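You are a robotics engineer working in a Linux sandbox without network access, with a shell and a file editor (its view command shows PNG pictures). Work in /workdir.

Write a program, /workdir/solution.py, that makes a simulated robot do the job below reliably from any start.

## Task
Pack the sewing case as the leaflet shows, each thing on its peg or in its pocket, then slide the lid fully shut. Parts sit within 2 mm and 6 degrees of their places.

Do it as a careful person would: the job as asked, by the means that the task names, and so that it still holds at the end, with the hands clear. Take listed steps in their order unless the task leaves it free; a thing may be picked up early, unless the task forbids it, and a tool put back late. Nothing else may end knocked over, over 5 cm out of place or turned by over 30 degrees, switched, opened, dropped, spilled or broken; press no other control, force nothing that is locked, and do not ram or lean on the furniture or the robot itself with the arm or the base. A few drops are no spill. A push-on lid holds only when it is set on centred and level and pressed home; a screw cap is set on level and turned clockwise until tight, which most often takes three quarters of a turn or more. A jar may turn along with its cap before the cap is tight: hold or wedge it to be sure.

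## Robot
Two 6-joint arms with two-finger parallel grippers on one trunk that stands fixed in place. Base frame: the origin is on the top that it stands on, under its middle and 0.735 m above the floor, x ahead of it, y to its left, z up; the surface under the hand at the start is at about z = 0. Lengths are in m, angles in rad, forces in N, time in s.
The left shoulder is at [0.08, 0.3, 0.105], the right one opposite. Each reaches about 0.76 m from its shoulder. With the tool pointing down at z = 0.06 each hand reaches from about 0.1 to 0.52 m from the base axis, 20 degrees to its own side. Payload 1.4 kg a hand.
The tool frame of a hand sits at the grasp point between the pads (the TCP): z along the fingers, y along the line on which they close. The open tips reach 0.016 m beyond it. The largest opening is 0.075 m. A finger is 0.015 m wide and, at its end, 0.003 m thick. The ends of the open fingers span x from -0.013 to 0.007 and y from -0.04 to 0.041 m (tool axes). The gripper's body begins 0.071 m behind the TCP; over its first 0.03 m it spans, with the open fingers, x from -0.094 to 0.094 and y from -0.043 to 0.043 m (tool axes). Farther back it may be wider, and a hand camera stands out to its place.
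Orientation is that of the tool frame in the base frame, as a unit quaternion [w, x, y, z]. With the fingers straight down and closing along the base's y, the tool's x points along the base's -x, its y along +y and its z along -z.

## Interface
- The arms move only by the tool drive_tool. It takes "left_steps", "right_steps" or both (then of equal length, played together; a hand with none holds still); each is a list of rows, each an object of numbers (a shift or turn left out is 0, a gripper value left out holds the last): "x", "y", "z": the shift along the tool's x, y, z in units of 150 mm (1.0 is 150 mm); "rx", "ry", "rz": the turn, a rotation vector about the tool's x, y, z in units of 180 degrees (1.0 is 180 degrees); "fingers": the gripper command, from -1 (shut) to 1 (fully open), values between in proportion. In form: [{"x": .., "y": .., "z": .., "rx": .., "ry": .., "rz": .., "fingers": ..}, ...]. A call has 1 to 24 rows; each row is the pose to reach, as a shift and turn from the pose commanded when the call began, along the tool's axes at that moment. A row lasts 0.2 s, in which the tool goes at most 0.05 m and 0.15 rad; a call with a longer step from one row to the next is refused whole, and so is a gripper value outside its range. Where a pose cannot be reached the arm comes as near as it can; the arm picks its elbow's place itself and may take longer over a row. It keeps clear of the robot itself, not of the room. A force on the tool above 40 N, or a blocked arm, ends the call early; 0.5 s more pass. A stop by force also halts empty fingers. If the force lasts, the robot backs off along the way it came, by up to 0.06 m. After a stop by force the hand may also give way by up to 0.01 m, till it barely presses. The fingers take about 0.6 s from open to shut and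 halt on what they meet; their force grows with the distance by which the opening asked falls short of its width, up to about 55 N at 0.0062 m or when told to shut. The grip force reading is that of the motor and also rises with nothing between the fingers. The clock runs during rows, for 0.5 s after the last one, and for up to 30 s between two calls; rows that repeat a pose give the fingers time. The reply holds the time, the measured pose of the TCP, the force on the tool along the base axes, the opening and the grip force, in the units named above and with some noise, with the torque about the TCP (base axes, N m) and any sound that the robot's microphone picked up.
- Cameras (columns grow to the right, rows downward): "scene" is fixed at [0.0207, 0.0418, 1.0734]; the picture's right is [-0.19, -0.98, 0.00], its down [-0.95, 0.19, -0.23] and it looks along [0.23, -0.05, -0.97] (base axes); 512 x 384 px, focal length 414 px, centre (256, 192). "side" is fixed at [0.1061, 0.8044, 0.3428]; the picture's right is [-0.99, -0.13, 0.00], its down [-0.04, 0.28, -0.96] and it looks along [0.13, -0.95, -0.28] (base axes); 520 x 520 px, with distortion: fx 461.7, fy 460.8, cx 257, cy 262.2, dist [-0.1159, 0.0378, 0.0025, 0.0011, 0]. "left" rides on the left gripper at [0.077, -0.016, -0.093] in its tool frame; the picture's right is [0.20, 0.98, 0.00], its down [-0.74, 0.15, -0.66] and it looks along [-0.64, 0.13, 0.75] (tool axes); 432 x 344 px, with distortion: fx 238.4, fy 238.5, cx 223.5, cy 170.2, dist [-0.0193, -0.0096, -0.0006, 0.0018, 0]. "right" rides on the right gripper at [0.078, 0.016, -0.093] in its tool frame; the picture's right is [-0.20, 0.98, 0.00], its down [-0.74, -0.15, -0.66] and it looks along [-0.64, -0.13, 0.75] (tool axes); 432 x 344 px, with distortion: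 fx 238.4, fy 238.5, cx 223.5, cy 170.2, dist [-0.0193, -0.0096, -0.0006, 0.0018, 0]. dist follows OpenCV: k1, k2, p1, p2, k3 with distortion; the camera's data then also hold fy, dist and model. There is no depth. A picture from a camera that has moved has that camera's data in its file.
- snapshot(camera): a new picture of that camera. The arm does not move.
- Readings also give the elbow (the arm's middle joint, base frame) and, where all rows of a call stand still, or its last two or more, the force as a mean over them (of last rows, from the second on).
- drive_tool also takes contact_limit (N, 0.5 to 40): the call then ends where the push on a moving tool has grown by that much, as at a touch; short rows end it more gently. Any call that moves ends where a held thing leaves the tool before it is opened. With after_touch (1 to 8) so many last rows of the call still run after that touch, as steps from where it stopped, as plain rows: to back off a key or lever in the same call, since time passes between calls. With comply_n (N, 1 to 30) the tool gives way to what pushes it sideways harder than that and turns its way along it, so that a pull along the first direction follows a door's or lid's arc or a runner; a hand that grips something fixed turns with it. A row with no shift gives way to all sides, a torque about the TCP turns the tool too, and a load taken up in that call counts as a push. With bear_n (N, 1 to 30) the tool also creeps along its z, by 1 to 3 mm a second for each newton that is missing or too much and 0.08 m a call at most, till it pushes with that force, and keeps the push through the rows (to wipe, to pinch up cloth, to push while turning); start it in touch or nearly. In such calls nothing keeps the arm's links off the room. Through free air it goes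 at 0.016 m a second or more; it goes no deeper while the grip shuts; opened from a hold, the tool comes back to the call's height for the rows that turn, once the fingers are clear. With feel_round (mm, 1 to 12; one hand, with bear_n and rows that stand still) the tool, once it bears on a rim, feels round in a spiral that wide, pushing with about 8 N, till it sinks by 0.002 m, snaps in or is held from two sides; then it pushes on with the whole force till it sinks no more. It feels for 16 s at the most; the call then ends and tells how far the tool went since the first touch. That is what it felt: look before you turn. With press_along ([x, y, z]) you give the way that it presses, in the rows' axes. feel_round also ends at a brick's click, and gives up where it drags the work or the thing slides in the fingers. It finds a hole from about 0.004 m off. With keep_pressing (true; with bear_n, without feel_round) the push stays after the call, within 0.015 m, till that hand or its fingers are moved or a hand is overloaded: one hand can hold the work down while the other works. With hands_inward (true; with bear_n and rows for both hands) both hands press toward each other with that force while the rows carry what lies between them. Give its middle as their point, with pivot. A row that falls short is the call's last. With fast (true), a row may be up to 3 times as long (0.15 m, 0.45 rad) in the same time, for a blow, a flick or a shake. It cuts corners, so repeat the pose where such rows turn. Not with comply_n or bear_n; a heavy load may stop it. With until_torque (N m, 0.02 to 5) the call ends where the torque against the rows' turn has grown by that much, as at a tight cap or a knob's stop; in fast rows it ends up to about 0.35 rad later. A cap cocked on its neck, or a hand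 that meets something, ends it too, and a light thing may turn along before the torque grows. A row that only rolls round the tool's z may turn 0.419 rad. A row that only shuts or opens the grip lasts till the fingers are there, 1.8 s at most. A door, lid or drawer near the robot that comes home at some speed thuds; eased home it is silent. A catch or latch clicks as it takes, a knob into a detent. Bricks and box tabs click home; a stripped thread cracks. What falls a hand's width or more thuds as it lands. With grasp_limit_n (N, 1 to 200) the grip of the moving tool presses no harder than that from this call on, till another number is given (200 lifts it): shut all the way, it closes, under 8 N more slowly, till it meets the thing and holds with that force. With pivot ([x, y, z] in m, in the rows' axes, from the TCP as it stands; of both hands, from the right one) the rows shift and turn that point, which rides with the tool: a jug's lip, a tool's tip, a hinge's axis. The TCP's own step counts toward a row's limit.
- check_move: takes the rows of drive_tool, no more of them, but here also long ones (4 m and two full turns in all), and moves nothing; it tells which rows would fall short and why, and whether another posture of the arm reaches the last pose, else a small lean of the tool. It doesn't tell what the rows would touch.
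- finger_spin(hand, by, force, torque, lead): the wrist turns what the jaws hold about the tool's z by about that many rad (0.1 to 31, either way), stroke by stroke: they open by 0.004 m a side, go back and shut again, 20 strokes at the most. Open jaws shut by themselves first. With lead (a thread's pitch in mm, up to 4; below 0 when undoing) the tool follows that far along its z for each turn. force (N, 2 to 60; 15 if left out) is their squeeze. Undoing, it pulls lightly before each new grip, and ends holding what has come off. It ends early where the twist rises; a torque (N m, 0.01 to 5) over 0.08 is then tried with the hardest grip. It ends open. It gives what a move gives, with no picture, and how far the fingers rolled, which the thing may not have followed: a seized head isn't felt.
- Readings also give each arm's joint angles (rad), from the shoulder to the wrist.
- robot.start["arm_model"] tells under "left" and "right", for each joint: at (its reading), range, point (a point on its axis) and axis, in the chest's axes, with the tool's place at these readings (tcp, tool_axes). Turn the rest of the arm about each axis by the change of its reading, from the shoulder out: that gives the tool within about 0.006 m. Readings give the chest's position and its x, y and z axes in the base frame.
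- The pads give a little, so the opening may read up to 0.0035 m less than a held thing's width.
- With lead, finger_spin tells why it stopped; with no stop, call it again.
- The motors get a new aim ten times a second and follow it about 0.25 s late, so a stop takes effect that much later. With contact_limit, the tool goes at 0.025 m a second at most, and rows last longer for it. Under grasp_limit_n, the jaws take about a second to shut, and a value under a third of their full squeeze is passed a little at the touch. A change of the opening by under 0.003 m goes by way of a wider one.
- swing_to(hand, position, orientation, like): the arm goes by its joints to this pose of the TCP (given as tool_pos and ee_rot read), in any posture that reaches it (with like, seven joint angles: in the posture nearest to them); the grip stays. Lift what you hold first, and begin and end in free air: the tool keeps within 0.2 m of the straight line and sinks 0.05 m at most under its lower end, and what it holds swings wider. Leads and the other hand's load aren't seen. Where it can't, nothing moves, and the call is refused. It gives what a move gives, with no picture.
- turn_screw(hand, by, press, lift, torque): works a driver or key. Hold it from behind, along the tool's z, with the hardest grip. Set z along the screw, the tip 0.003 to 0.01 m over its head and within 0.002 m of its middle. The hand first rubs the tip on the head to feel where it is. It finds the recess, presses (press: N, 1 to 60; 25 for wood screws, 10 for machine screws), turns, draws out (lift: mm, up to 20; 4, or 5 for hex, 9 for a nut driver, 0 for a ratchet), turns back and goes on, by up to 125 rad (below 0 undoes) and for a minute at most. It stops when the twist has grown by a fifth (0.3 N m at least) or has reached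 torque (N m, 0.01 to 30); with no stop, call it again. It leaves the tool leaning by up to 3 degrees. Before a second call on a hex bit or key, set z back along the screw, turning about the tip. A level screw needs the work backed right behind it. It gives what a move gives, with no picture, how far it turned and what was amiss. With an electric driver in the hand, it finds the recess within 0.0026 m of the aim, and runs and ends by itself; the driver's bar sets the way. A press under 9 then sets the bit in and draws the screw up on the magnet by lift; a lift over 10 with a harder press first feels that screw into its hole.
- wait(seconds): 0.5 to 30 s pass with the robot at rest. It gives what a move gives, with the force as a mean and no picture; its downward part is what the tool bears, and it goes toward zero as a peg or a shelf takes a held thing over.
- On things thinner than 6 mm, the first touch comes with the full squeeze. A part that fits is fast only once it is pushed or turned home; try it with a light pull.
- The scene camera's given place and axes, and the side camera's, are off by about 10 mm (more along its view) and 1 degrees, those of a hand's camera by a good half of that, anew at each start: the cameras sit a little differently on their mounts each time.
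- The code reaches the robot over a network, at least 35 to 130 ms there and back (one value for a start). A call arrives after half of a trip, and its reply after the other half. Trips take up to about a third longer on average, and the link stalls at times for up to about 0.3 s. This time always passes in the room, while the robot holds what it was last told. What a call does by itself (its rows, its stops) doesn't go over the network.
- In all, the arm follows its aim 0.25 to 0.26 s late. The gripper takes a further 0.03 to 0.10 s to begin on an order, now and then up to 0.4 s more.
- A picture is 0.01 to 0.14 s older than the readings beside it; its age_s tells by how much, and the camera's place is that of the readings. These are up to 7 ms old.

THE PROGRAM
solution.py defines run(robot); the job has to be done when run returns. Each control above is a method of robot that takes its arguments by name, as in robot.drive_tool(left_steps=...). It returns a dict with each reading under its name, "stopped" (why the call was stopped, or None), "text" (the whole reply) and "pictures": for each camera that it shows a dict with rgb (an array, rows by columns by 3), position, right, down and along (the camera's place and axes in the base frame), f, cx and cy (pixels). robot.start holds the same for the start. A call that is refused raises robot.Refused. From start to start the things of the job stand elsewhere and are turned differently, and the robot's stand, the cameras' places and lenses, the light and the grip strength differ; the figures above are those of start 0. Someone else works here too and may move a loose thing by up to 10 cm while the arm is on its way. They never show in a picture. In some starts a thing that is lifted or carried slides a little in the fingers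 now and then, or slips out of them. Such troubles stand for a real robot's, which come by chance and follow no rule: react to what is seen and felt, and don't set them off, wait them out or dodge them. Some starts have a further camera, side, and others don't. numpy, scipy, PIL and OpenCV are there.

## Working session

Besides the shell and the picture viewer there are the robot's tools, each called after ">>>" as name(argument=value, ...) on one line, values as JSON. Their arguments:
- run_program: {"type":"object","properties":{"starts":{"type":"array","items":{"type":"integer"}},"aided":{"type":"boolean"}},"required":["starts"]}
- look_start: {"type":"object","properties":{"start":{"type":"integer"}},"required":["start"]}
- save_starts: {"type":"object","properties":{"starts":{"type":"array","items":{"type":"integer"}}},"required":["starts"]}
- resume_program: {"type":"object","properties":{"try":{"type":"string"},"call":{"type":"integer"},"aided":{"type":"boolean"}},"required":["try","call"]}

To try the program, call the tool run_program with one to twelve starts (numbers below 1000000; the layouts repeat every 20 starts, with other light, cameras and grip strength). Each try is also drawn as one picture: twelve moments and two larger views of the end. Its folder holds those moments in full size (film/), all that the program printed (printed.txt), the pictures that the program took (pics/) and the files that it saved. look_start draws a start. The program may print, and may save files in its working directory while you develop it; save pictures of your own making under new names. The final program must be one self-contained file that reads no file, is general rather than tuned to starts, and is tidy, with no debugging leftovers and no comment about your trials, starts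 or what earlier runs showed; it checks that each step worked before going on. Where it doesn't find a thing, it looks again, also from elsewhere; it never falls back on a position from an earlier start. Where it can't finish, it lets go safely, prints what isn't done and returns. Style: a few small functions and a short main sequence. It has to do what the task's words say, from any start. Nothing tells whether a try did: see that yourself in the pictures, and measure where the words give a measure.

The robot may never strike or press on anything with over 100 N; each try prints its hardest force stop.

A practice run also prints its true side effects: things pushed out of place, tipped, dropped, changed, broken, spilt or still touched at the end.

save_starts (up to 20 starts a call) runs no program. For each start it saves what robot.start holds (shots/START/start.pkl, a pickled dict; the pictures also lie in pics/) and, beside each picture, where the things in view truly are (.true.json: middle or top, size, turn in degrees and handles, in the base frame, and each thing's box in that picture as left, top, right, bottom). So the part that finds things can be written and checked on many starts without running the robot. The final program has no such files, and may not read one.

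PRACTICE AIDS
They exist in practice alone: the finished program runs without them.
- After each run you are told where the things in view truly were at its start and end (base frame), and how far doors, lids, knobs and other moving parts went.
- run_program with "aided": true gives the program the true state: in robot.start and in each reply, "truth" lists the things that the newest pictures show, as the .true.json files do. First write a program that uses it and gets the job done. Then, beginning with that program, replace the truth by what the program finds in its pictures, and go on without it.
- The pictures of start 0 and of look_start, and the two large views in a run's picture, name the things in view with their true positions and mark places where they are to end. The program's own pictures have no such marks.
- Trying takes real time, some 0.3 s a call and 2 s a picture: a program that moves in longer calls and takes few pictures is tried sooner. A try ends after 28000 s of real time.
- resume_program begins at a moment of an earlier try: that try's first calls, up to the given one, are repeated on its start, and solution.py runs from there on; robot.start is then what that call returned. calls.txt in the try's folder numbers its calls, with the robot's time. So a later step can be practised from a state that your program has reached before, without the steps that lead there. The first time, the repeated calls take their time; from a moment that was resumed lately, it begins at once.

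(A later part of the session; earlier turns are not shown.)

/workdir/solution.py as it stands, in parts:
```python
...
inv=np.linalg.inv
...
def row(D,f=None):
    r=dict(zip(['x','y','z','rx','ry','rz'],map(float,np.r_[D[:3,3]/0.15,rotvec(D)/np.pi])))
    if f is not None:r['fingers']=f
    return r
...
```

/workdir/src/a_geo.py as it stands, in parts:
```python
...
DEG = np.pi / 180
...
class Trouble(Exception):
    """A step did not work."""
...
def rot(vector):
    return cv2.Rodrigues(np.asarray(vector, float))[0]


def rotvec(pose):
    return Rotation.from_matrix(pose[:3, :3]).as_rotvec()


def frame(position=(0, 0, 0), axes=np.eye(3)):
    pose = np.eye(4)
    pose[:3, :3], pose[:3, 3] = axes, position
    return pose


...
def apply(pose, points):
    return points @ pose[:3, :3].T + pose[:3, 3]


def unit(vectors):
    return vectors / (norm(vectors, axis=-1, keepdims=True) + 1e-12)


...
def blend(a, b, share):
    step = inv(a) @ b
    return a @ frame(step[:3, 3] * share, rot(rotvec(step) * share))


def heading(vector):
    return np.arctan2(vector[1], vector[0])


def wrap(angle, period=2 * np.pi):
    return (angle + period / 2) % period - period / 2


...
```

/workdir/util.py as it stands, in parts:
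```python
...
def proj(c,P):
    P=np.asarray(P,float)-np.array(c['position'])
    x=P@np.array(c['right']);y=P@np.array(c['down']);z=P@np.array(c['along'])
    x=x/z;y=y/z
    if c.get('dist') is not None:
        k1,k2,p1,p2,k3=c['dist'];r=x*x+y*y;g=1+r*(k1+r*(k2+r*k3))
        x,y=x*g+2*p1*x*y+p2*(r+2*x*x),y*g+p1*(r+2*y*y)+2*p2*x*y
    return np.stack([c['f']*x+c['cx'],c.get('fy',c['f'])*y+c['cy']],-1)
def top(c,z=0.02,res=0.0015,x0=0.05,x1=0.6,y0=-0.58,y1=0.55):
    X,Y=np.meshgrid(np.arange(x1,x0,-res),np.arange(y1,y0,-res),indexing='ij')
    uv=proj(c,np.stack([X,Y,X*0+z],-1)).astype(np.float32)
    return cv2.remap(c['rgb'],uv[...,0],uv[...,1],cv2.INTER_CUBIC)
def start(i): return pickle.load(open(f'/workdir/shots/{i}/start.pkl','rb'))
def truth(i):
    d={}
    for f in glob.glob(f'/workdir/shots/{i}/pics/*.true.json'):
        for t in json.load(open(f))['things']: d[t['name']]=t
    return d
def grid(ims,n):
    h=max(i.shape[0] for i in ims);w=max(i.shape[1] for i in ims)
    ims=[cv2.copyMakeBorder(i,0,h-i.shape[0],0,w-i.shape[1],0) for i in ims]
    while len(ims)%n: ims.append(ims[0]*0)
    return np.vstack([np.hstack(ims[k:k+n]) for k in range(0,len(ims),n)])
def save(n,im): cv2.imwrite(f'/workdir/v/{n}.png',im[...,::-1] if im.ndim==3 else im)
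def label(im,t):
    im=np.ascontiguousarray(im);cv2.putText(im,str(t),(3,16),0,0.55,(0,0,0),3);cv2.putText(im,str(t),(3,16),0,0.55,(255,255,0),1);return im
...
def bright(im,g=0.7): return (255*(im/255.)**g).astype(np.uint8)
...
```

View /workdir/v/a.png

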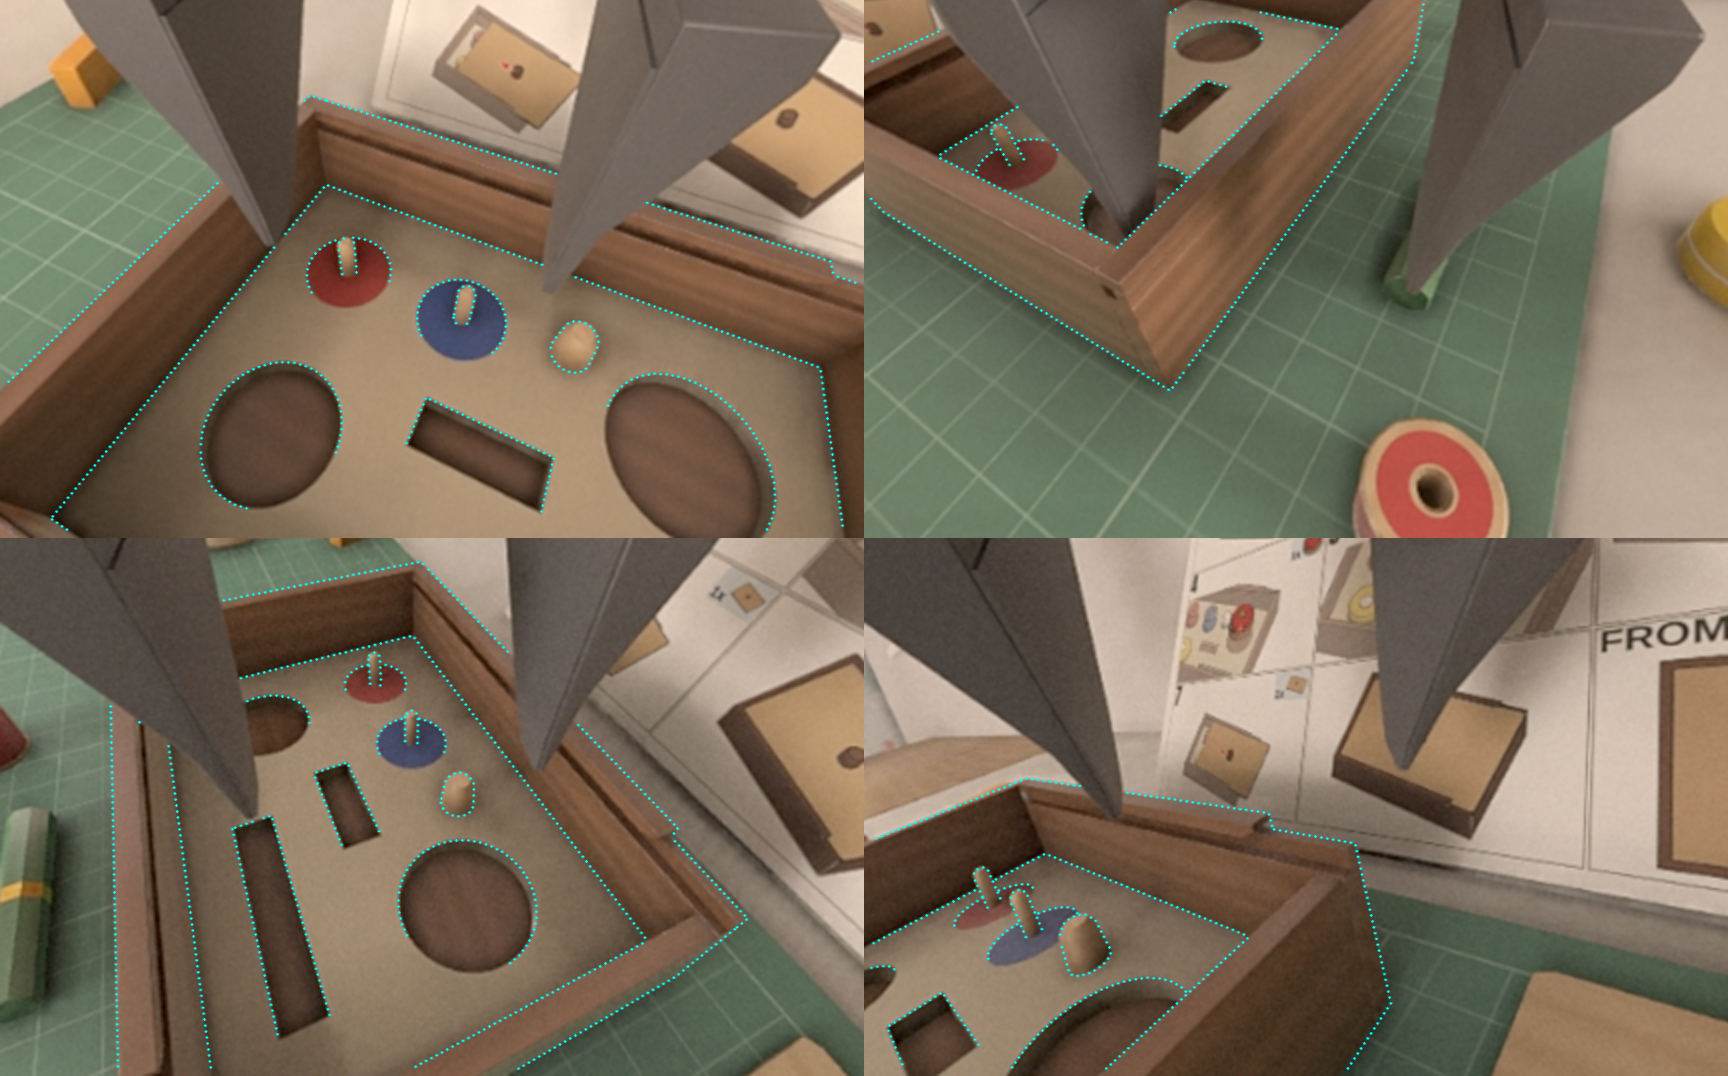

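```bash
cd /workdir
cat > src/e_arm.py <<'E'

# ---------------------------------------------------------------- the arms

JOINTS = [0, 1, 3, 4, 5, 6]
DEAD_BAND = np.array([5, 14, 9, 9, 8, 8]) * 0.001     # how far each joint's friction lets it lag
DOWN = np.diag([-1.0, 1.0, -1.0])
FULL_OPENING = 0.075
TRAVEL_HEIGHT = 0.12


def pointing(yaw, lean=0.0):
    """Tool axes with the fingers down, the camera facing yaw, and the tips leaning that way."""
    return rot(Z * yaw) @ rot(-Y * lean) @ DOWN


class Chain:
    """An arm's kinematics."""

    def __init__(self, model, chest):
        self.rest, self.limits = np.array(model["at"])[JOINTS], np.array(model["range"])[JOINTS]
        self.points, self.axes = np.array(model["point"])[JOINTS] + chest, unit(np.array(model["axis"])[JOINTS])
        self.tool = frame(np.add(model["tcp"], chest), rot(rotvec(np.array(model["tool_axes"]).T)))

    def bearing(self, position):
        return heading(position[:2] - self.points[0, :2])

    def forward(self, angles):
        """The tool's pose and its Jacobian."""
        pose, points, axes = np.eye(4), [], []
        for point, axis, angle in zip(self.points, self.axes, angles - self.rest):
            points.append(apply(pose, point))
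            axes.append(pose[:3, :3] @ axis)
            swing = rot(axis * angle)
            pose = pose @ frame(point - swing @ point, swing)
        pose = pose @ self.tool
        return pose, np.hstack([np.cross(axes, pose[:3, 3] - points), axes]).T

    def solve(self, goal):
        """Joint angles for a pose, and their least distance from a limit (below 0: out of reach)."""
        angles, bearing = self.rest.copy(), self.bearing(goal[:3, 3])
        angles[0] = bearing * self.axes[0, 2]
        angles[5] = wrap(heading(goal[:3, 1]) - np.pi / 2 - bearing) * self.axes[5, 2]
        for _ in range(20):
            pose, jacobian = self.forward(angles)
            miss = np.r_[goal[:3, 3] - pose[:3, 3], rotvec(goal @ pose.T - np.outer(goal[:, 3], pose[:, 3]))]
            if np.abs(miss).max() < 2e-5:
                room = np.minimum(angles - self.limits[:, 0], self.limits[:, 1] - angles)
                return angles, (room - [0, 0, 0.25, 0, 0, 0]).min()
            change = np.linalg.solve(jacobian.T @ jacobian + 1e-5 * np.eye(6), jacobian.T @ miss)
            angles = angles + change * min(1.0, 0.5 / np.abs(change).max())
        return angles, -1.0

    def eased(self, pose):
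        """The pose with the tool leaning outward just enough for the arm to reach it."""
        across = rot(Z * self.bearing(pose[:3, 3])) @ -Y
        for lean in np.arange(0, 50, 2) * DEG:
            trial = frame(pose[:3, 3], rot(across * lean) @ pose[:3, :3])
            if self.solve(trial)[1] > 0.04:
                return trial
        raise Trouble("a pose is out of reach")


class Arm:
    """Moves one arm.  Its poses are those of the motors' readings."""

    def __init__(self, robot, name):
        self.robot, self.name, self.reply = robot, name, robot.start
        self.chain = Chain(robot.start["arm_model"][name], robot.start["chest position"])
        self.aim = self.reading
        self.resync()

    @property
    def reading(self):
        axes = Rotation.from_quat(np.roll(self.reply[self.name + "_ee_rot"], -1)).as_matrix()
        return frame(self.reply[self.name + "_tool_pos"], axes)

    @property
    def opening(self):
        return self.reply[self.name + "_grip_width"]

    def resync(self):
        """Command a known pose, since rows count from the commanded one."""
        angles = np.array(self.reply[self.name + "_joint angles"])[JOINTS]
        self.aim = self.chain.forward(np.clip(angles, *(self.chain.limits + [0.03, -0.03]).T))[0]
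        orientation = np.roll(Rotation.from_matrix(self.aim[:3, :3]).as_quat(), 1)
        try:
            self.reply = self.robot.swing_to(hand=self.name, position=self.aim[:3, 3].tolist(),
                                             orientation=orientation.tolist())
        except self.robot.Refused:
            self.aim = self.reading

    def play(self, poses, opening=None, **options):
        """Drive through the poses, one a row."""
        for first in range(0, len(poses), 24):
            rows = []
            for pose in poses[first:first + 24]:
                step = inv(self.aim) @ pose
                values = np.r_[step[:3, 3] / 0.15, rotvec(step) / np.pi].round(7).tolist()
                rows.append(dict(zip(("x", "y", "z", "rx", "ry", "rz"), values)))
                if opening is not None:
                    rows[-1]["fingers"] = float(np.clip(2 * opening / FULL_OPENING - 1, -1, 1))
            self.reply = self.robot.drive_tool(**{self.name + "_steps": rows}, **options)
            self.aim = pose
            if self.reply["stopped"] or "out of reach" in self.reply["text"]:
                reason = self.reply["stopped"] or "out of reach"
                self.resync()
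                raise Trouble(f"the {self.name} arm stopped: {reason}")

    def follow(self, corners, speed=0.15, opening=None, **options):
        """Drive along straight lines through the corners."""
        poses = [self.aim]
        for corner in corners:
            begin = poses[-1]
            step = inv(begin) @ corner
            count = int(max(norm(step[:3, 3]) / (0.2 * speed), norm(rotvec(step)) / 0.14)) + 1
            poses += [blend(begin, corner, (k + 1) / count) for k in range(count)]
        self.play(poses[1:] + poses[-1:], opening, **options)

    def travel(self, goal, opening=None, height=TRAVEL_HEIGHT, speed=0.18):
        """Go up, over everything on the table, and down to the goal."""
        chain = self.chain
        ends = [chain.eased(frame([*pose[:2, 3], max(height, pose[2, 3])], pose[:3, :3]))
                for pose in (self.aim, goal)]
        first, last = (chain.solve(pose)[0] for pose in ends)
        corners = [chain.eased(frame(blend(self.aim, ends[0], 0.5)[:3, 3], self.aim[:3, :3]))]
        for share in np.linspace(0, 1, int(np.abs(last - first).max() / 0.2) + 2):
            pose = chain.forward(first + share * (last - first))[0]
            pose[2, 3] = ends[0][2, 3] + share * (ends[1][2, 3] - ends[0][2, 3])
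            corners.append(chain.eased(pose))
        corners.append(chain.eased(frame(blend(goal, ends[1], 0.5)[:3, 3], goal[:3, :3])))
        self.follow(corners + [chain.eased(goal)], speed, opening)

E
cat > src/e3.py <<'E'
import pickle,time
def run(robot):
    log=[];A={h:Arm(robot,h) for h in ('left','right')};res={}
    def snap(a,tag,cam=None):
        x=robot.snapshot(camera=cam or a.name);tr.update({t['name']:t for t in x['truth']})
        log.append(dict(tag=tag,h=a.name,pic=x['pictures'][cam or a.name],truth=dict(tr),r={k:v for k,v in a.reply.items() if k.startswith(a.name)},cmd=a.aim))
    tr={t['name']:t for t in robot.start['truth']}
    rad=lambda a,p,lean=0,roll=0:frame(p,pointing(a.chain.bearing(np.array(p))+roll*DEG,lean*DEG))
    for h,a in A.items():
        s=1 if h=='left' else -1
        a.travel(rad(a,(0.10,s*0.52,0.12)))
    snap(a,'scene','scene')
    for h,a in A.items():
        s=1 if h=='left' else -1
        for n in list(tr):
            t=tr[n];p=np.array(t['centre'])
            if max(t['size'])>0.1 and 'lid' not in n or p[2]<0 or p[1]*s<0:continue
            try:
                a.travel(rad(a,(p[0],p[1],0.065),0,0));snap(a,n)
                p=np.array(tr[n]['centre']);d=unit(p[:2]-a.chain.points[0,:2])
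                a.follow([a.chain.eased(rad(a,(*(p[:2]+d*0.025),0.06),30,0))]);snap(a,n)
                if 'lid' in n or 'needle' in n:
                    a.travel(rad(a,(p[0],p[1],0.09),0,80));snap(a,n)
                    a.travel(rad(a,(p[0],p[1],0.13),0,-70));snap(a,n)
            except Trouble as e:print(n,e)
        a.travel(rad(a,(0.10,s*0.52,0.12)))
    a=A['right'];rng=np.random.default_rng(0);ch=a.chain
    T0=rad(a,(0.40,-0.25,0.07),10);a.travel(T0)
    for m in ('int','band','bandw','dither'):
        res[m]=[]
        for k in range(8):
            G=frame(rng.uniform(-0.004,0.004,3))@T0;E=[]
            for it in range(6):
                e=G[:3,3]-a.reading[:3,3];qm=ch.solve(a.reading)[0];qc=ch.solve(a.aim)[0];Jm=ch.forward(qm)[1]
                if m=='int':a.play([frame(e)@a.aim]*2)
                elif m=='dither':
                    qc=ch.solve(frame(e)@a.aim if it or k else G)[0]
                    a.play([ch.forward(qc+DEAD_BAND*x*(-1)**i)[0] for i,x in enumerate(np.r_[np.linspace(2.2,0.5,10),0,0])])
                else:
                    dq=np.zeros(6)
                    if m=='band':dq=np.linalg.solve(Jm,np.r_[e,0,0,0])
                    else:dq[[1,3,4]]=np.linalg.solve(Jm[:3][:,[1,3,4]],e)
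                    a.play([ch.forward(qm+dq+0.8*DEAD_BAND*np.tanh(dq/0.001)-[0,.002,0,0,0,0])[0]]*2)
                E.append(np.r_[G[:3,3]-a.reading[:3,3],ch.solve(a.reading)[0]-ch.solve(a.aim)[0]])
            res[m].append(E)
    pickle.dump((log,res),open('log.pkl','wb'))
E
cat src/a_geo.py src/e_arm.py src/e3.py > solution.py
```

```text
(no output)
```

>>> run_program(starts=[8,9,11], aided=true)

```text
start 8: the program crashed; ended at 10 s after 5 calls; force stops 0; side effects: none; picture: runs/007_start8/film.png
truly, at the start (base frame, m): wooden sewing case middle [0.371, 0.05, 0.035], turned -90.0 degrees; red cotton reel middle [0.242, 0.344, 0.021], turned -106.0 degrees; blue cotton reel middle [0.228, -0.051, 0.021], turned -176.0 degrees; china thimble middle [0.471, 0.395, 0.009], turned 179.0 degrees; tomato pincushion middle [0.331, 0.386, 0.02], turned -5.0 degrees; round pocket tape middle [0.137, -0.135, 0.011], turned -83.0 degrees; beeswax block middle [0.444, 0.322, 0.02], turned 81.0 degrees; green needle case middle [0.236, 0.06, 0.014], turned -178.0 degrees; sliding lid middle [0.388, -0.305, 0.019], turned -105.0 degrees; sewing case project board middle [0.341, 0.02, 0.003], turned -90.0 degrees; sewing case leaflet middle [0.635, 0.004, 0.133], turned -88.0 degrees
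truly, at the end (base frame, m): wooden sewing case middle [0.371, 0.05, 0.035], turned -90.0 degrees; red cotton reel middle [0.242, 0.344, 0.021], turned -106.0 degrees; blue cotton reel middle [0.228, -0.051, 0.021], turned -176.0 degrees; china thimble middle [0.471, 0.395, 0.009], turned 179.0 degrees; tomato pincushion middle [0.331, 0.386, 0.02], turned -5.0 degrees; round pocket tape middle [0.137, -0.135, 0.011], turned -83.0 degrees; beeswax block middle [0.444, 0.322, 0.02], turned 81.0 degrees; green needle case middle [0.236, 0.06, 0.014], turned -178.0 degrees; sliding lid middle [0.388, -0.305, 0.019], turned -105.0 degrees; folded pink t-shirt middle [0.247, 0.845, 0.031], turned -89.0 degrees; folded pink t-shirt middle [0.25, 0.849, 0.01], turned -91.0 degrees
Traceback (most recent call last):
  File "solution.py", line 235, in run
    a.travel(rad(a,(0.10,s*0.52,0.12)))
    ~~~~~~~~^^^^^^^^^^^^^^^^^^^^^^^^^^^
  File "solution.py", line 223, in travel
    self.follow(corners + [chain.eased(goal)], speed, opening)
    ~~~~~~~~~~~^^^^^^^^^^^^^^^^^^^^^^^^^^^^^^^^^^^^^^^^^^^^^^^
  File "solution.py", line 209, in follow
    self.play(poses[1:] + poses[-1:], opening, **options)
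    ~~~~~~~~~^^^^^^^^^^^^^^^^^^^^^^^^^^^^^^^^^^^^^^^^^^^^
  File "solution.py", line 199, in play
    raise Trouble(f"the {self.name} arm stopped: {reason}")
<run_path>.Trouble: the right arm stopped: stopped in row 14 (right hand): the arm was blocked; the commanded pose is now the measured one

start 9: the program crashed; ended at 10 s after 5 calls; force stops 0; side effects: none; picture: runs/007_start9/film.png
truly, at the start (base frame, m): wooden sewing case middle [0.335, 0.02, 0.035], turned -90.0 degrees; red cotton reel middle [0.404, 0.18, 0.021], turned 96.0 degrees; blue cotton reel middle [0.135, -0.2, 0.019], turned 61.0 degrees; china thimble middle [0.201, -0.047, 0.018], turned -151.0 degrees; tomato pincushion middle [0.157, 0.18, 0.023], turned -99.0 degrees; round pocket tape middle [0.152, -0.273, 0.017], turned -19.0 degrees; beeswax block middle [0.228, 0.225, 0.02], turned -43.0 degrees; green needle case middle [0.2, 0.03, 0.014], turned -177.0 degrees; sliding lid middle [0.365, -0.238, 0.019], turned -90.0 degrees; sewing case leaflet middle [0.597, -0.086, 0.133], turned -90.0 degrees; sewing case project board middle [0.305, -0.01, 0.003], turned -90.0 degrees
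truly, at the end (base frame, m): wooden sewing case middle [0.335, 0.02, 0.035], turned -90.0 degrees; red cotton reel middle [0.404, 0.18, 0.021], turned 96.0 degrees; blue cotton reel middle [0.135, -0.2, 0.019], turned 61.0 degrees; china thimble middle [0.201, -0.047, 0.018], turned -151.0 degrees; tomato pincushion middle [0.157, 0.18, 0.023], turned -99.0 degrees; round pocket tape middle [0.152, -0.273, 0.017], turned -19.0 degrees; beeswax block middle [0.228, 0.225, 0.02], turned -43.0 degrees; green needle case middle [0.2, 0.03, 0.014], turned -177.0 degrees; sliding lid middle [0.365, -0.238, 0.019], turned -90.0 degrees
Traceback (most recent call last):
  File "solution.py", line 235, in run
    a.travel(rad(a,(0.10,s*0.52,0.12)))
    ~~~~~~~~^^^^^^^^^^^^^^^^^^^^^^^^^^^
  File "solution.py", line 223, in travel
    self.follow(corners + [chain.eased(goal)], speed, opening)
    ~~~~~~~~~~~^^^^^^^^^^^^^^^^^^^^^^^^^^^^^^^^^^^^^^^^^^^^^^^
  File "solution.py", line 209, in follow
    self.play(poses[1:] + poses[-1:], opening, **options)
    ~~~~~~~~~^^^^^^^^^^^^^^^^^^^^^^^^^^^^^^^^^^^^^^^^^^^^
  File "solution.py", line 199, in play
    raise Trouble(f"the {self.name} arm stopped: {reason}")
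<run_path>.Trouble: the right arm stopped: stopped in row 14 (right hand): the arm was blocked; the commanded pose is now the measured one

start 11: the program crashed; ended at 10 s after 5 calls; force stops 0; side effects: none; picture: runs/007_start11/film.png
truly, at the start (base frame, m): wooden sewing case middle [0.359, 0.039, 0.035], turned -90.0 degrees; red cotton reel middle [0.199, 0.319, 0.021], turned -70.0 degrees; blue cotton reel middle [0.189, 0.132, 0.021], turned 115.0 degrees; china thimble middle [0.251, 0.132, 0.018], turned -72.0 degrees; tomato pincushion middle [0.409, 0.227, 0.023], turned 121.0 degrees; round pocket tape middle [0.146, -0.014, 0.011], turned -166.0 degrees; beeswax block middle [0.423, 0.35, 0.02], turned -59.0 degrees; green needle case middle [0.224, 0.049, 0.014], turned -170.0 degrees; sliding lid middle [0.233, -0.322, 0.019], turned 71.0 degrees; sewing case project board middle [0.329, 0.009, 0.003], turned -90.0 degrees; sewing case leaflet middle [0.621, 0.032, 0.133], turned -90.0 degrees
truly, at the end (base frame, m): wooden sewing case middle [0.359, 0.039, 0.035], turned -90.0 degrees; red cotton reel middle [0.199, 0.319, 0.021], turned -70.0 degrees; blue cotton reel middle [0.189, 0.132, 0.021], turned 115.0 degrees; china thimble middle [0.251, 0.132, 0.018], turned -72.0 degrees; tomato pincushion middle [0.409, 0.227, 0.023], turned 121.0 degrees; round pocket tape middle [0.146, -0.014, 0.011], turned -166.0 degrees; beeswax block middle [0.423, 0.35, 0.02], turned -59.0 degrees; green needle case middle [0.224, 0.049, 0.014], turned -170.0 degrees; sliding lid middle [0.233, -0.322, 0.019], turned 71.0 degrees; folded pink t-shirt middle [0.247, 0.845, 0.031], turned -89.0 degrees; folded pink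 t-shirt middle [0.25, 0.849, 0.01], turned -91.0 degrees
Traceback (most recent call last):
  File "solution.py", line 235, in run
    a.travel(rad(a,(0.10,s*0.52,0.12)))
    ~~~~~~~~^^^^^^^^^^^^^^^^^^^^^^^^^^^
  File "solution.py", line 223, in travel
    self.follow(corners + [chain.eased(goal)], speed, opening)
    ~~~~~~~~~~~^^^^^^^^^^^^^^^^^^^^^^^^^^^^^^^^^^^^^^^^^^^^^^^
  File "solution.py", line 209, in follow
    self.play(poses[1:] + poses[-1:], opening, **options)
    ~~~~~~~~~^^^^^^^^^^^^^^^^^^^^^^^^^^^^^^^^^^^^^^^^^^^^
  File "solution.py", line 199, in play
    raise Trouble(f"the {self.name} arm stopped: {reason}")
<run_path>.Trouble: the right arm stopped: stopped in row 14 (right hand): the arm was blocked (forearm on something outside); the commanded pose is now the measured one
```

```bash
cd /workdir; python3 -c "
from util import *
ims=[cv2.imread(f'runs/007_start{i}/film.png')[600:,:,::-1] for i in (8,)]
save('a',np.vstack([ims[0],cv2.resize(grid([label(top(start(i)['pictures']['scene'],0,0.004,-0.3,1.0,-1.2,0.9),i) for i in (3,8,9)],3),(1280,264))]))
"
```

```text
(no output)
```

View /workdir/v/a.png

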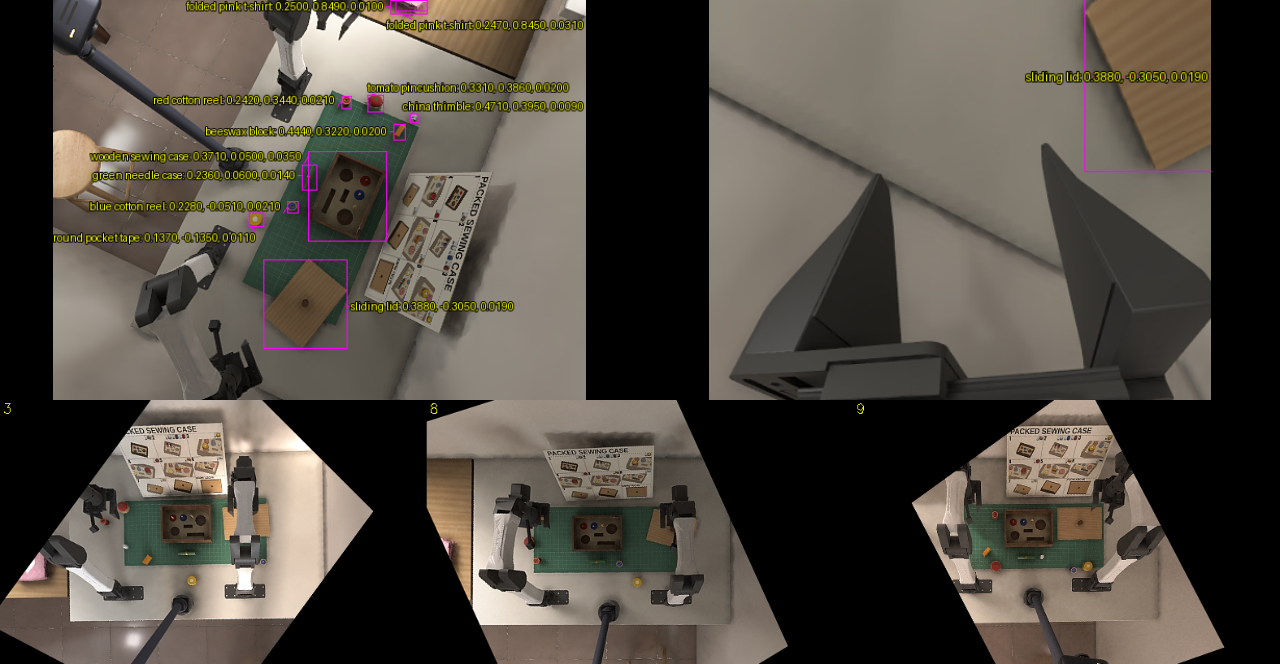

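```bash
cd /workdir; sed -i 's/rad(a,(0.10,s\*0.52,0.12))/rad(a,(0.11,s*0.44,0.12),25)/' src/e3.py; cat src/a_geo.py src/e_arm.py src/e3.py > solution.py; python3 -c "
from util import *
ims=[]
for i in (1,3,4,6,7,8,15,18,21,22,24,28):
    m=truth(i)['sewing case project board']['centre']
    im=top(start(i)['pictures']['scene'],0,0.004,m[0]-0.5,m[0]+0.5,m[1]-0.9,m[1]+0.7)
    im=np.ascontiguousarray(bright(im));cv2.line(im,(330,0),(330,60),(255,0,0));cv2.line(im,(0,22),(60,22),(255,0,0));ims.append(label(im,i))
save('a',grid(ims,4))
for i in range(20):
    t=truth(i);print(np.array(t['sewing case leaflet']['centre'][:2])-t['sewing case project board']['centre'][:2],end=' ')
for i in range(20,26):print(start(i)['pictures']['scene']['position'],start(i)['pictures'].keys(),truth(i)['wooden sewing case']['centre'])
"
```

```text
[ 0.288 -0.058] [ 0.294 -0.004] [ 0.282 -0.047] [0.276 0.044] [ 0.28  -0.013] [0.291 0.031] [ 0.293 -0.016] [ 0.285 -0.013] [ 0.294 -0.016] [ 0.292 -0.076] [ 0.282 -0.049] [0.292 0.023] [ 0.288 -0.022] [0.291 0.011] [0.292 0.01 ] [0.284 0.014] [ 0.282 -0.054] [0.283 0.02 ] [0.28  0.018] [ 0.299 -0.083] [0.062 0.15  1.06 ] dict_keys(['scene', 'right', 'left', 'side']) [0.385, -0.033, 0.035]
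[0.453 0.029 1.499] dict_keys(['scene', 'right', 'left', 'side']) [0.367, 0.05, 0.035]
[ 0.323 -0.199  1.454] dict_keys(['scene', 'right', 'left', 'side']) [0.385, -0.08, 0.035]
[-0.066 -0.314  1.41 ] dict_keys(['scene', 'right', 'left', 'side']) [0.385, -0.03, 0.035]
[-0.04   0.228  1.042] dict_keys(['scene', 'right', 'left', 'side']) [0.335, 0.12, 0.035]
[-0.177 -0.041  1.047] dict_keys(['scene', 'right', 'left', 'side']) [0.36, 0.013, 0.035]
```

>>> run_program(starts=[8,9,11], aided=true)

```text
start 8: the program ran to its end; ended at 380 s after 244 calls; force stops 0; side effects: none; picture: runs/008_start8/film.png
truly, at the start (base frame, m): wooden sewing case middle [0.371, 0.05, 0.035], turned -90.0 degrees; red cotton reel middle [0.242, 0.344, 0.021], turned -106.0 degrees; blue cotton reel middle [0.228, -0.051, 0.021], turned -176.0 degrees; china thimble middle [0.471, 0.395, 0.009], turned 179.0 degrees; tomato pincushion middle [0.331, 0.386, 0.02], turned -5.0 degrees; round pocket tape middle [0.137, -0.135, 0.011], turned -83.0 degrees; beeswax block middle [0.444, 0.322, 0.02], turned 81.0 degrees; green needle case middle [0.236, 0.06, 0.014], turned -178.0 degrees; sliding lid middle [0.388, -0.305, 0.019], turned -105.0 degrees; sewing case project board middle [0.341, 0.02, 0.003], turned -90.0 degrees; sewing case leaflet middle [0.635, 0.004, 0.133], turned -88.0 degrees
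truly, at the end (base frame, m): wooden sewing case middle [0.371, 0.05, 0.035], turned -90.0 degrees; red cotton reel middle [0.242, 0.344, 0.021], turned -106.0 degrees; blue cotton reel middle [0.228, -0.051, 0.021], turned -176.0 degrees; china thimble middle [0.471, 0.395, 0.009], turned 179.0 degrees; tomato pincushion middle [0.331, 0.386, 0.02], turned -5.0 degrees; round pocket tape middle [0.137, -0.135, 0.011], turned -83.0 degrees; beeswax block middle [0.444, 0.322, 0.02], turned 81.0 degrees; green needle case middle [0.236, 0.06, 0.014], turned -178.0 degrees; sliding lid middle [0.388, -0.305, 0.019], turned -105.0 degrees; sewing case project board middle [0.341, 0.02, 0.003], turned -90.0 degrees; sewing case leaflet middle [0.635, 0.004, 0.133], turned -88.0 degrees; folded pink t-shirt middle [0.247, 0.845, 0.031], turned -89.0 degrees
round pocket tape the right arm stopped: out of reach

start 9: the program crashed; ended at 52 s after 29 calls; force stops 0; side effects: none; picture: runs/008_start9/film.png
truly, at the start (base frame, m): wooden sewing case middle [0.335, 0.02, 0.035], turned -90.0 degrees; red cotton reel middle [0.404, 0.18, 0.021], turned 96.0 degrees; blue cotton reel middle [0.135, -0.2, 0.019], turned 61.0 degrees; china thimble middle [0.201, -0.047, 0.018], turned -151.0 degrees; tomato pincushion middle [0.157, 0.18, 0.023], turned -99.0 degrees; round pocket tape middle [0.152, -0.273, 0.017], turned -19.0 degrees; beeswax block middle [0.228, 0.225, 0.02], turned -43.0 degrees; green needle case middle [0.2, 0.03, 0.014], turned -177.0 degrees; sliding lid middle [0.365, -0.238, 0.019], turned -90.0 degrees; sewing case leaflet middle [0.597, -0.086, 0.133], turned -90.0 degrees; sewing case project board middle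 [0.305, -0.01, 0.003], turned -90.0 degrees
truly, at the end (base frame, m): wooden sewing case middle [0.335, 0.02, 0.035], turned -90.0 degrees; red cotton reel middle [0.404, 0.18, 0.021], turned 96.0 degrees; blue cotton reel middle [0.135, -0.2, 0.019], turned 61.0 degrees; china thimble middle [0.201, -0.047, 0.018], turned -151.0 degrees; tomato pincushion middle [0.157, 0.18, 0.023], turned -99.0 degrees; round pocket tape middle [0.152, -0.273, 0.017], turned -19.0 degrees; beeswax block middle [0.228, 0.225, 0.02], turned -43.0 degrees; green needle case middle [0.2, 0.03, 0.014], turned -177.0 degrees; sliding lid middle [0.365, -0.238, 0.019], turned -90.0 degrees
tomato pincushion the left arm stopped: out of reach
beeswax block the left arm stopped: out of reach
Traceback (most recent call last):
  File "solution.py", line 250, in run
    a.travel(rad(a,(0.11,s*0.44,0.12),25))
    ~~~~~~~~^^^^^^^^^^^^^^^^^^^^^^^^^^^^^^
  File "solution.py", line 223, in travel
    self.follow(corners + [chain.eased(goal)], speed, opening)
    ~~~~~~~~~~~^^^^^^^^^^^^^^^^^^^^^^^^^^^^^^^^^^^^^^^^^^^^^^^
  File "solution.py", line 209, in follow
    self.play(poses[1:] + poses[-1:], opening, **options)
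    ~~~~~~~~~^^^^^^^^^^^^^^^^^^^^^^^^^^^^^^^^^^^^^^^^^^^^
  File "solution.py", line 199, in play
    raise Trouble(f"the {self.name} arm stopped: {reason}")
<run_path>.Trouble: the left arm stopped: out of reach

start 11: the program ran to its end; ended at 372 s after 239 calls; force stops 0; side effects: none; picture: runs/008_start11/film.png
truly, at the start (base frame, m): wooden sewing case middle [0.359, 0.039, 0.035], turned -90.0 degrees; red cotton reel middle [0.199, 0.319, 0.021], turned -70.0 degrees; blue cotton reel middle [0.189, 0.132, 0.021], turned 115.0 degrees; china thimble middle [0.251, 0.132, 0.018], turned -72.0 degrees; tomato pincushion middle [0.409, 0.227, 0.023], turned 121.0 degrees; round pocket tape middle [0.146, -0.014, 0.011], turned -166.0 degrees; beeswax block middle [0.423, 0.35, 0.02], turned -59.0 degrees; green needle case middle [0.224, 0.049, 0.014], turned -170.0 degrees; sliding lid middle [0.233, -0.322, 0.019], turned 71.0 degrees; sewing case project board middle [0.329, 0.009, 0.003], turned -90.0 degrees; sewing case leaflet middle [0.621, 0.032, 0.133], turned -90.0 degrees
truly, at the end (base frame, m): wooden sewing case middle [0.358, 0.038, 0.035], turned -90.0 degrees; red cotton reel middle [0.252, 0.326, 0.021], turned -75.0 degrees; blue cotton reel middle [0.189, 0.132, 0.021], turned 115.0 degrees; china thimble middle [0.251, 0.132, 0.018], turned -72.0 degrees; tomato pincushion middle [0.409, 0.227, 0.023], turned 121.0 degrees; round pocket tape middle [0.146, -0.014, 0.011], turned -166.0 degrees; beeswax block middle [0.423, 0.35, 0.02], turned -59.0 degrees; green needle case middle [0.224, 0.049, 0.014], turned -170.0 degrees; sliding lid middle [0.233, -0.322, 0.019], turned 71.0 degrees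; sewing case project board middle [0.329, 0.009, 0.003], turned -90.0 degrees; sewing case leaflet middle [0.621, 0.032, 0.133], turned -90.0 degrees; folded pink t-shirt middle [0.247, 0.845, 0.031], turned -89.0 degrees
red cotton reel the left arm stopped: out of reach
sliding lid the right arm stopped: out of reach
```

View /workdir/v/a.png

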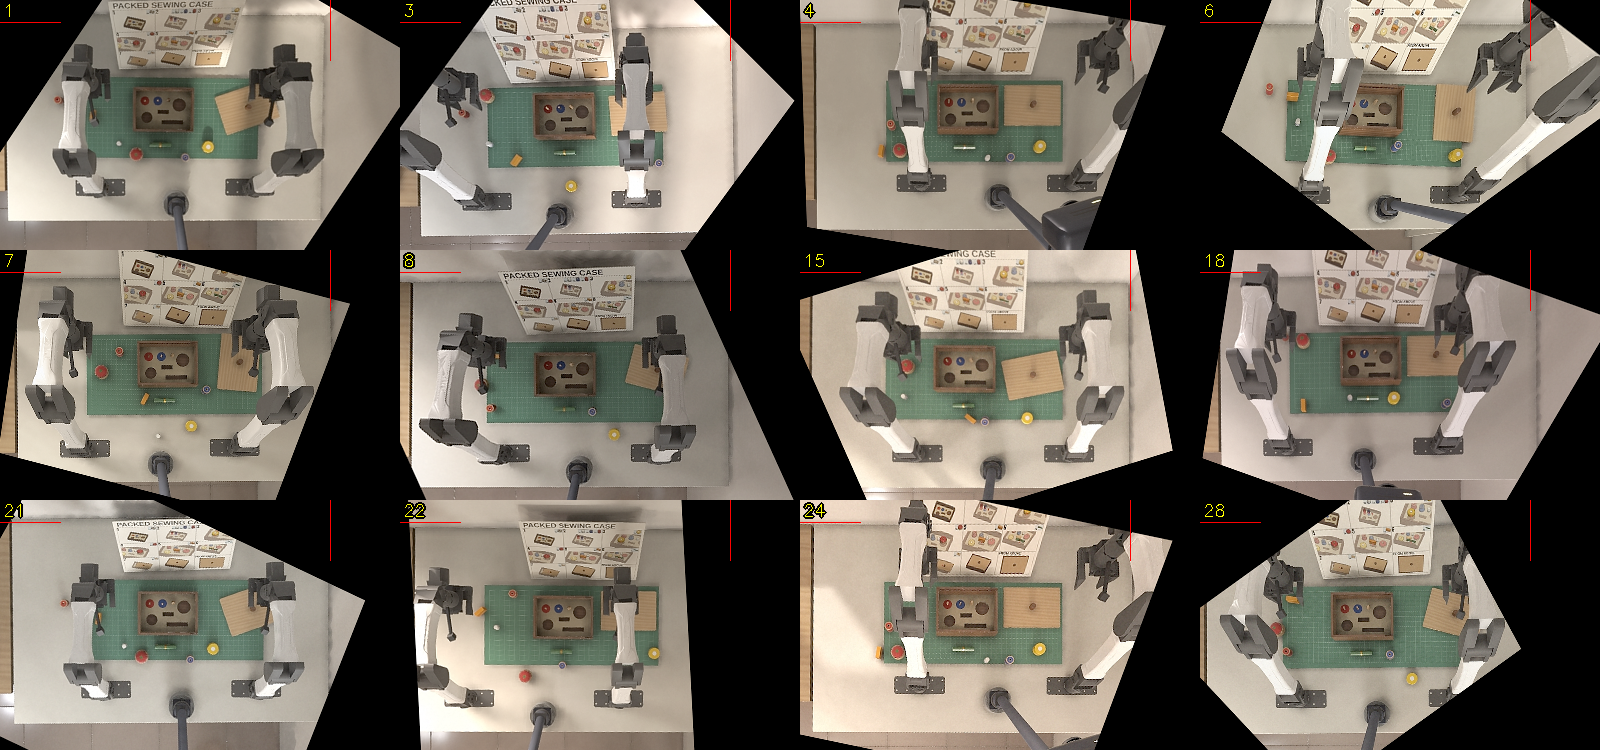

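```bash
cd /workdir; python3 -c "
from util import *
ims=[]
for st in (8,11):
    log,res=pickle.load(open(f'runs/008_start{st}/log.pkl','rb'))
    for m,E in res.items():
        E=np.array(E)*1000;print(st,m,'xy',np.sqrt((E[...,:2]**2).sum(-1).mean(0)),'z',np.sqrt((E[...,2]**2).mean(0)),'qerr mean',E[...,3:].mean((0,1)).round(1),'sd',E[...,3:].std((0,1)).round(1))
    for i,l in enumerate(log[1:],1):
        if 'lid' in l['tag'] and st==11:continue
        uv=proj(l['pic'],l['truth'][l['tag']]['centre'])
        ims.append(label(bright(cv2.resize(cv2.getRectSubPix(l['pic']['rgb'],(130,130),tuple(map(float,uv)))[::-1,::-1],None,fx=2.3,fy=2.3,interpolation=cv2.INTER_CUBIC)),f'{st}/{i}'))
save('a',grid(ims,6))
"
```

```text
8 int xy [1.908 1.406 1.13  0.724 0.926 1.028] z [3.931 2.259 1.373 1.917 1.773 1.531] qerr mean [-1.6  0.   1.8  1.6 -4.3 -0. ] sd [3.8 9.2 7.4 5.8 1.7 5. ]
8 band xy [1.633 1.387 1.225 1.137 1.108 0.995] z [0.983 0.759 0.707 0.689 0.553 0.435] qerr mean [ 2.3 -4.9  5.8 -1.6  0.9  3.1] sd [ 3.4 11.1  9.7  8.3  2.1  5.7]
8 bandw xy [0.809 0.872 0.709 0.658 0.665 0.875] z [1.181 0.87  0.585 0.456 0.318 0.473] qerr mean [ 0.1  1.5  1.  -0.9 -0.1 -0. ] sd [1.4 9.7 2.  5.6 5.6 1.1]
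8 dither xy [1.441 1.36  1.686 1.29  1.68  1.319] z [1.673 2.06  2.228 1.846 1.886 1.444] qerr mean [ 0.9 -0.9  4.   0.6 -0.1 -1.4] sd [1.9 4.1 4.7 3.6 1.6 3.1]
11 int xy [2.025 1.24  0.543 0.497 0.588 0.629] z [4.214 1.556 0.934 1.034 1.066 0.969] qerr mean [-2.   2.2  1.8  1.2 -5.4 -1.5] sd [3.2 9.  8.6 6.3 1.8 5.9]
11 band xy [1.298 0.914 1.242 1.1   1.13  0.947] z [0.825 0.674 0.329 0.373 0.315 0.328] qerr mean [ 1.9 -6.2  8.4 -5.   0.7  2.8] sd [2.5 9.4 6.9 5.2 1.7 4.8]
11 bandw xy [1.023 0.95  1.034 0.579 0.643 0.788] z [1.072 0.847 0.19  0.146 0.227 0.146] qerr mean [ 0.1  1.1  0.1  0.4 -0.5  0.1] sd [1.  9.4 1.7 5.1 4.7 1.1]
11 dither xy [0.728 0.95  0.914 1.055 1.307 1.295] z [1.016 0.698 0.778 0.629 0.619 1.001] qerr mean [ 1.3  0.7  4.4 -1.4 -0.3 -0. ] sd [1.3 2.  2.6 2.3 1.5 1.9]
```

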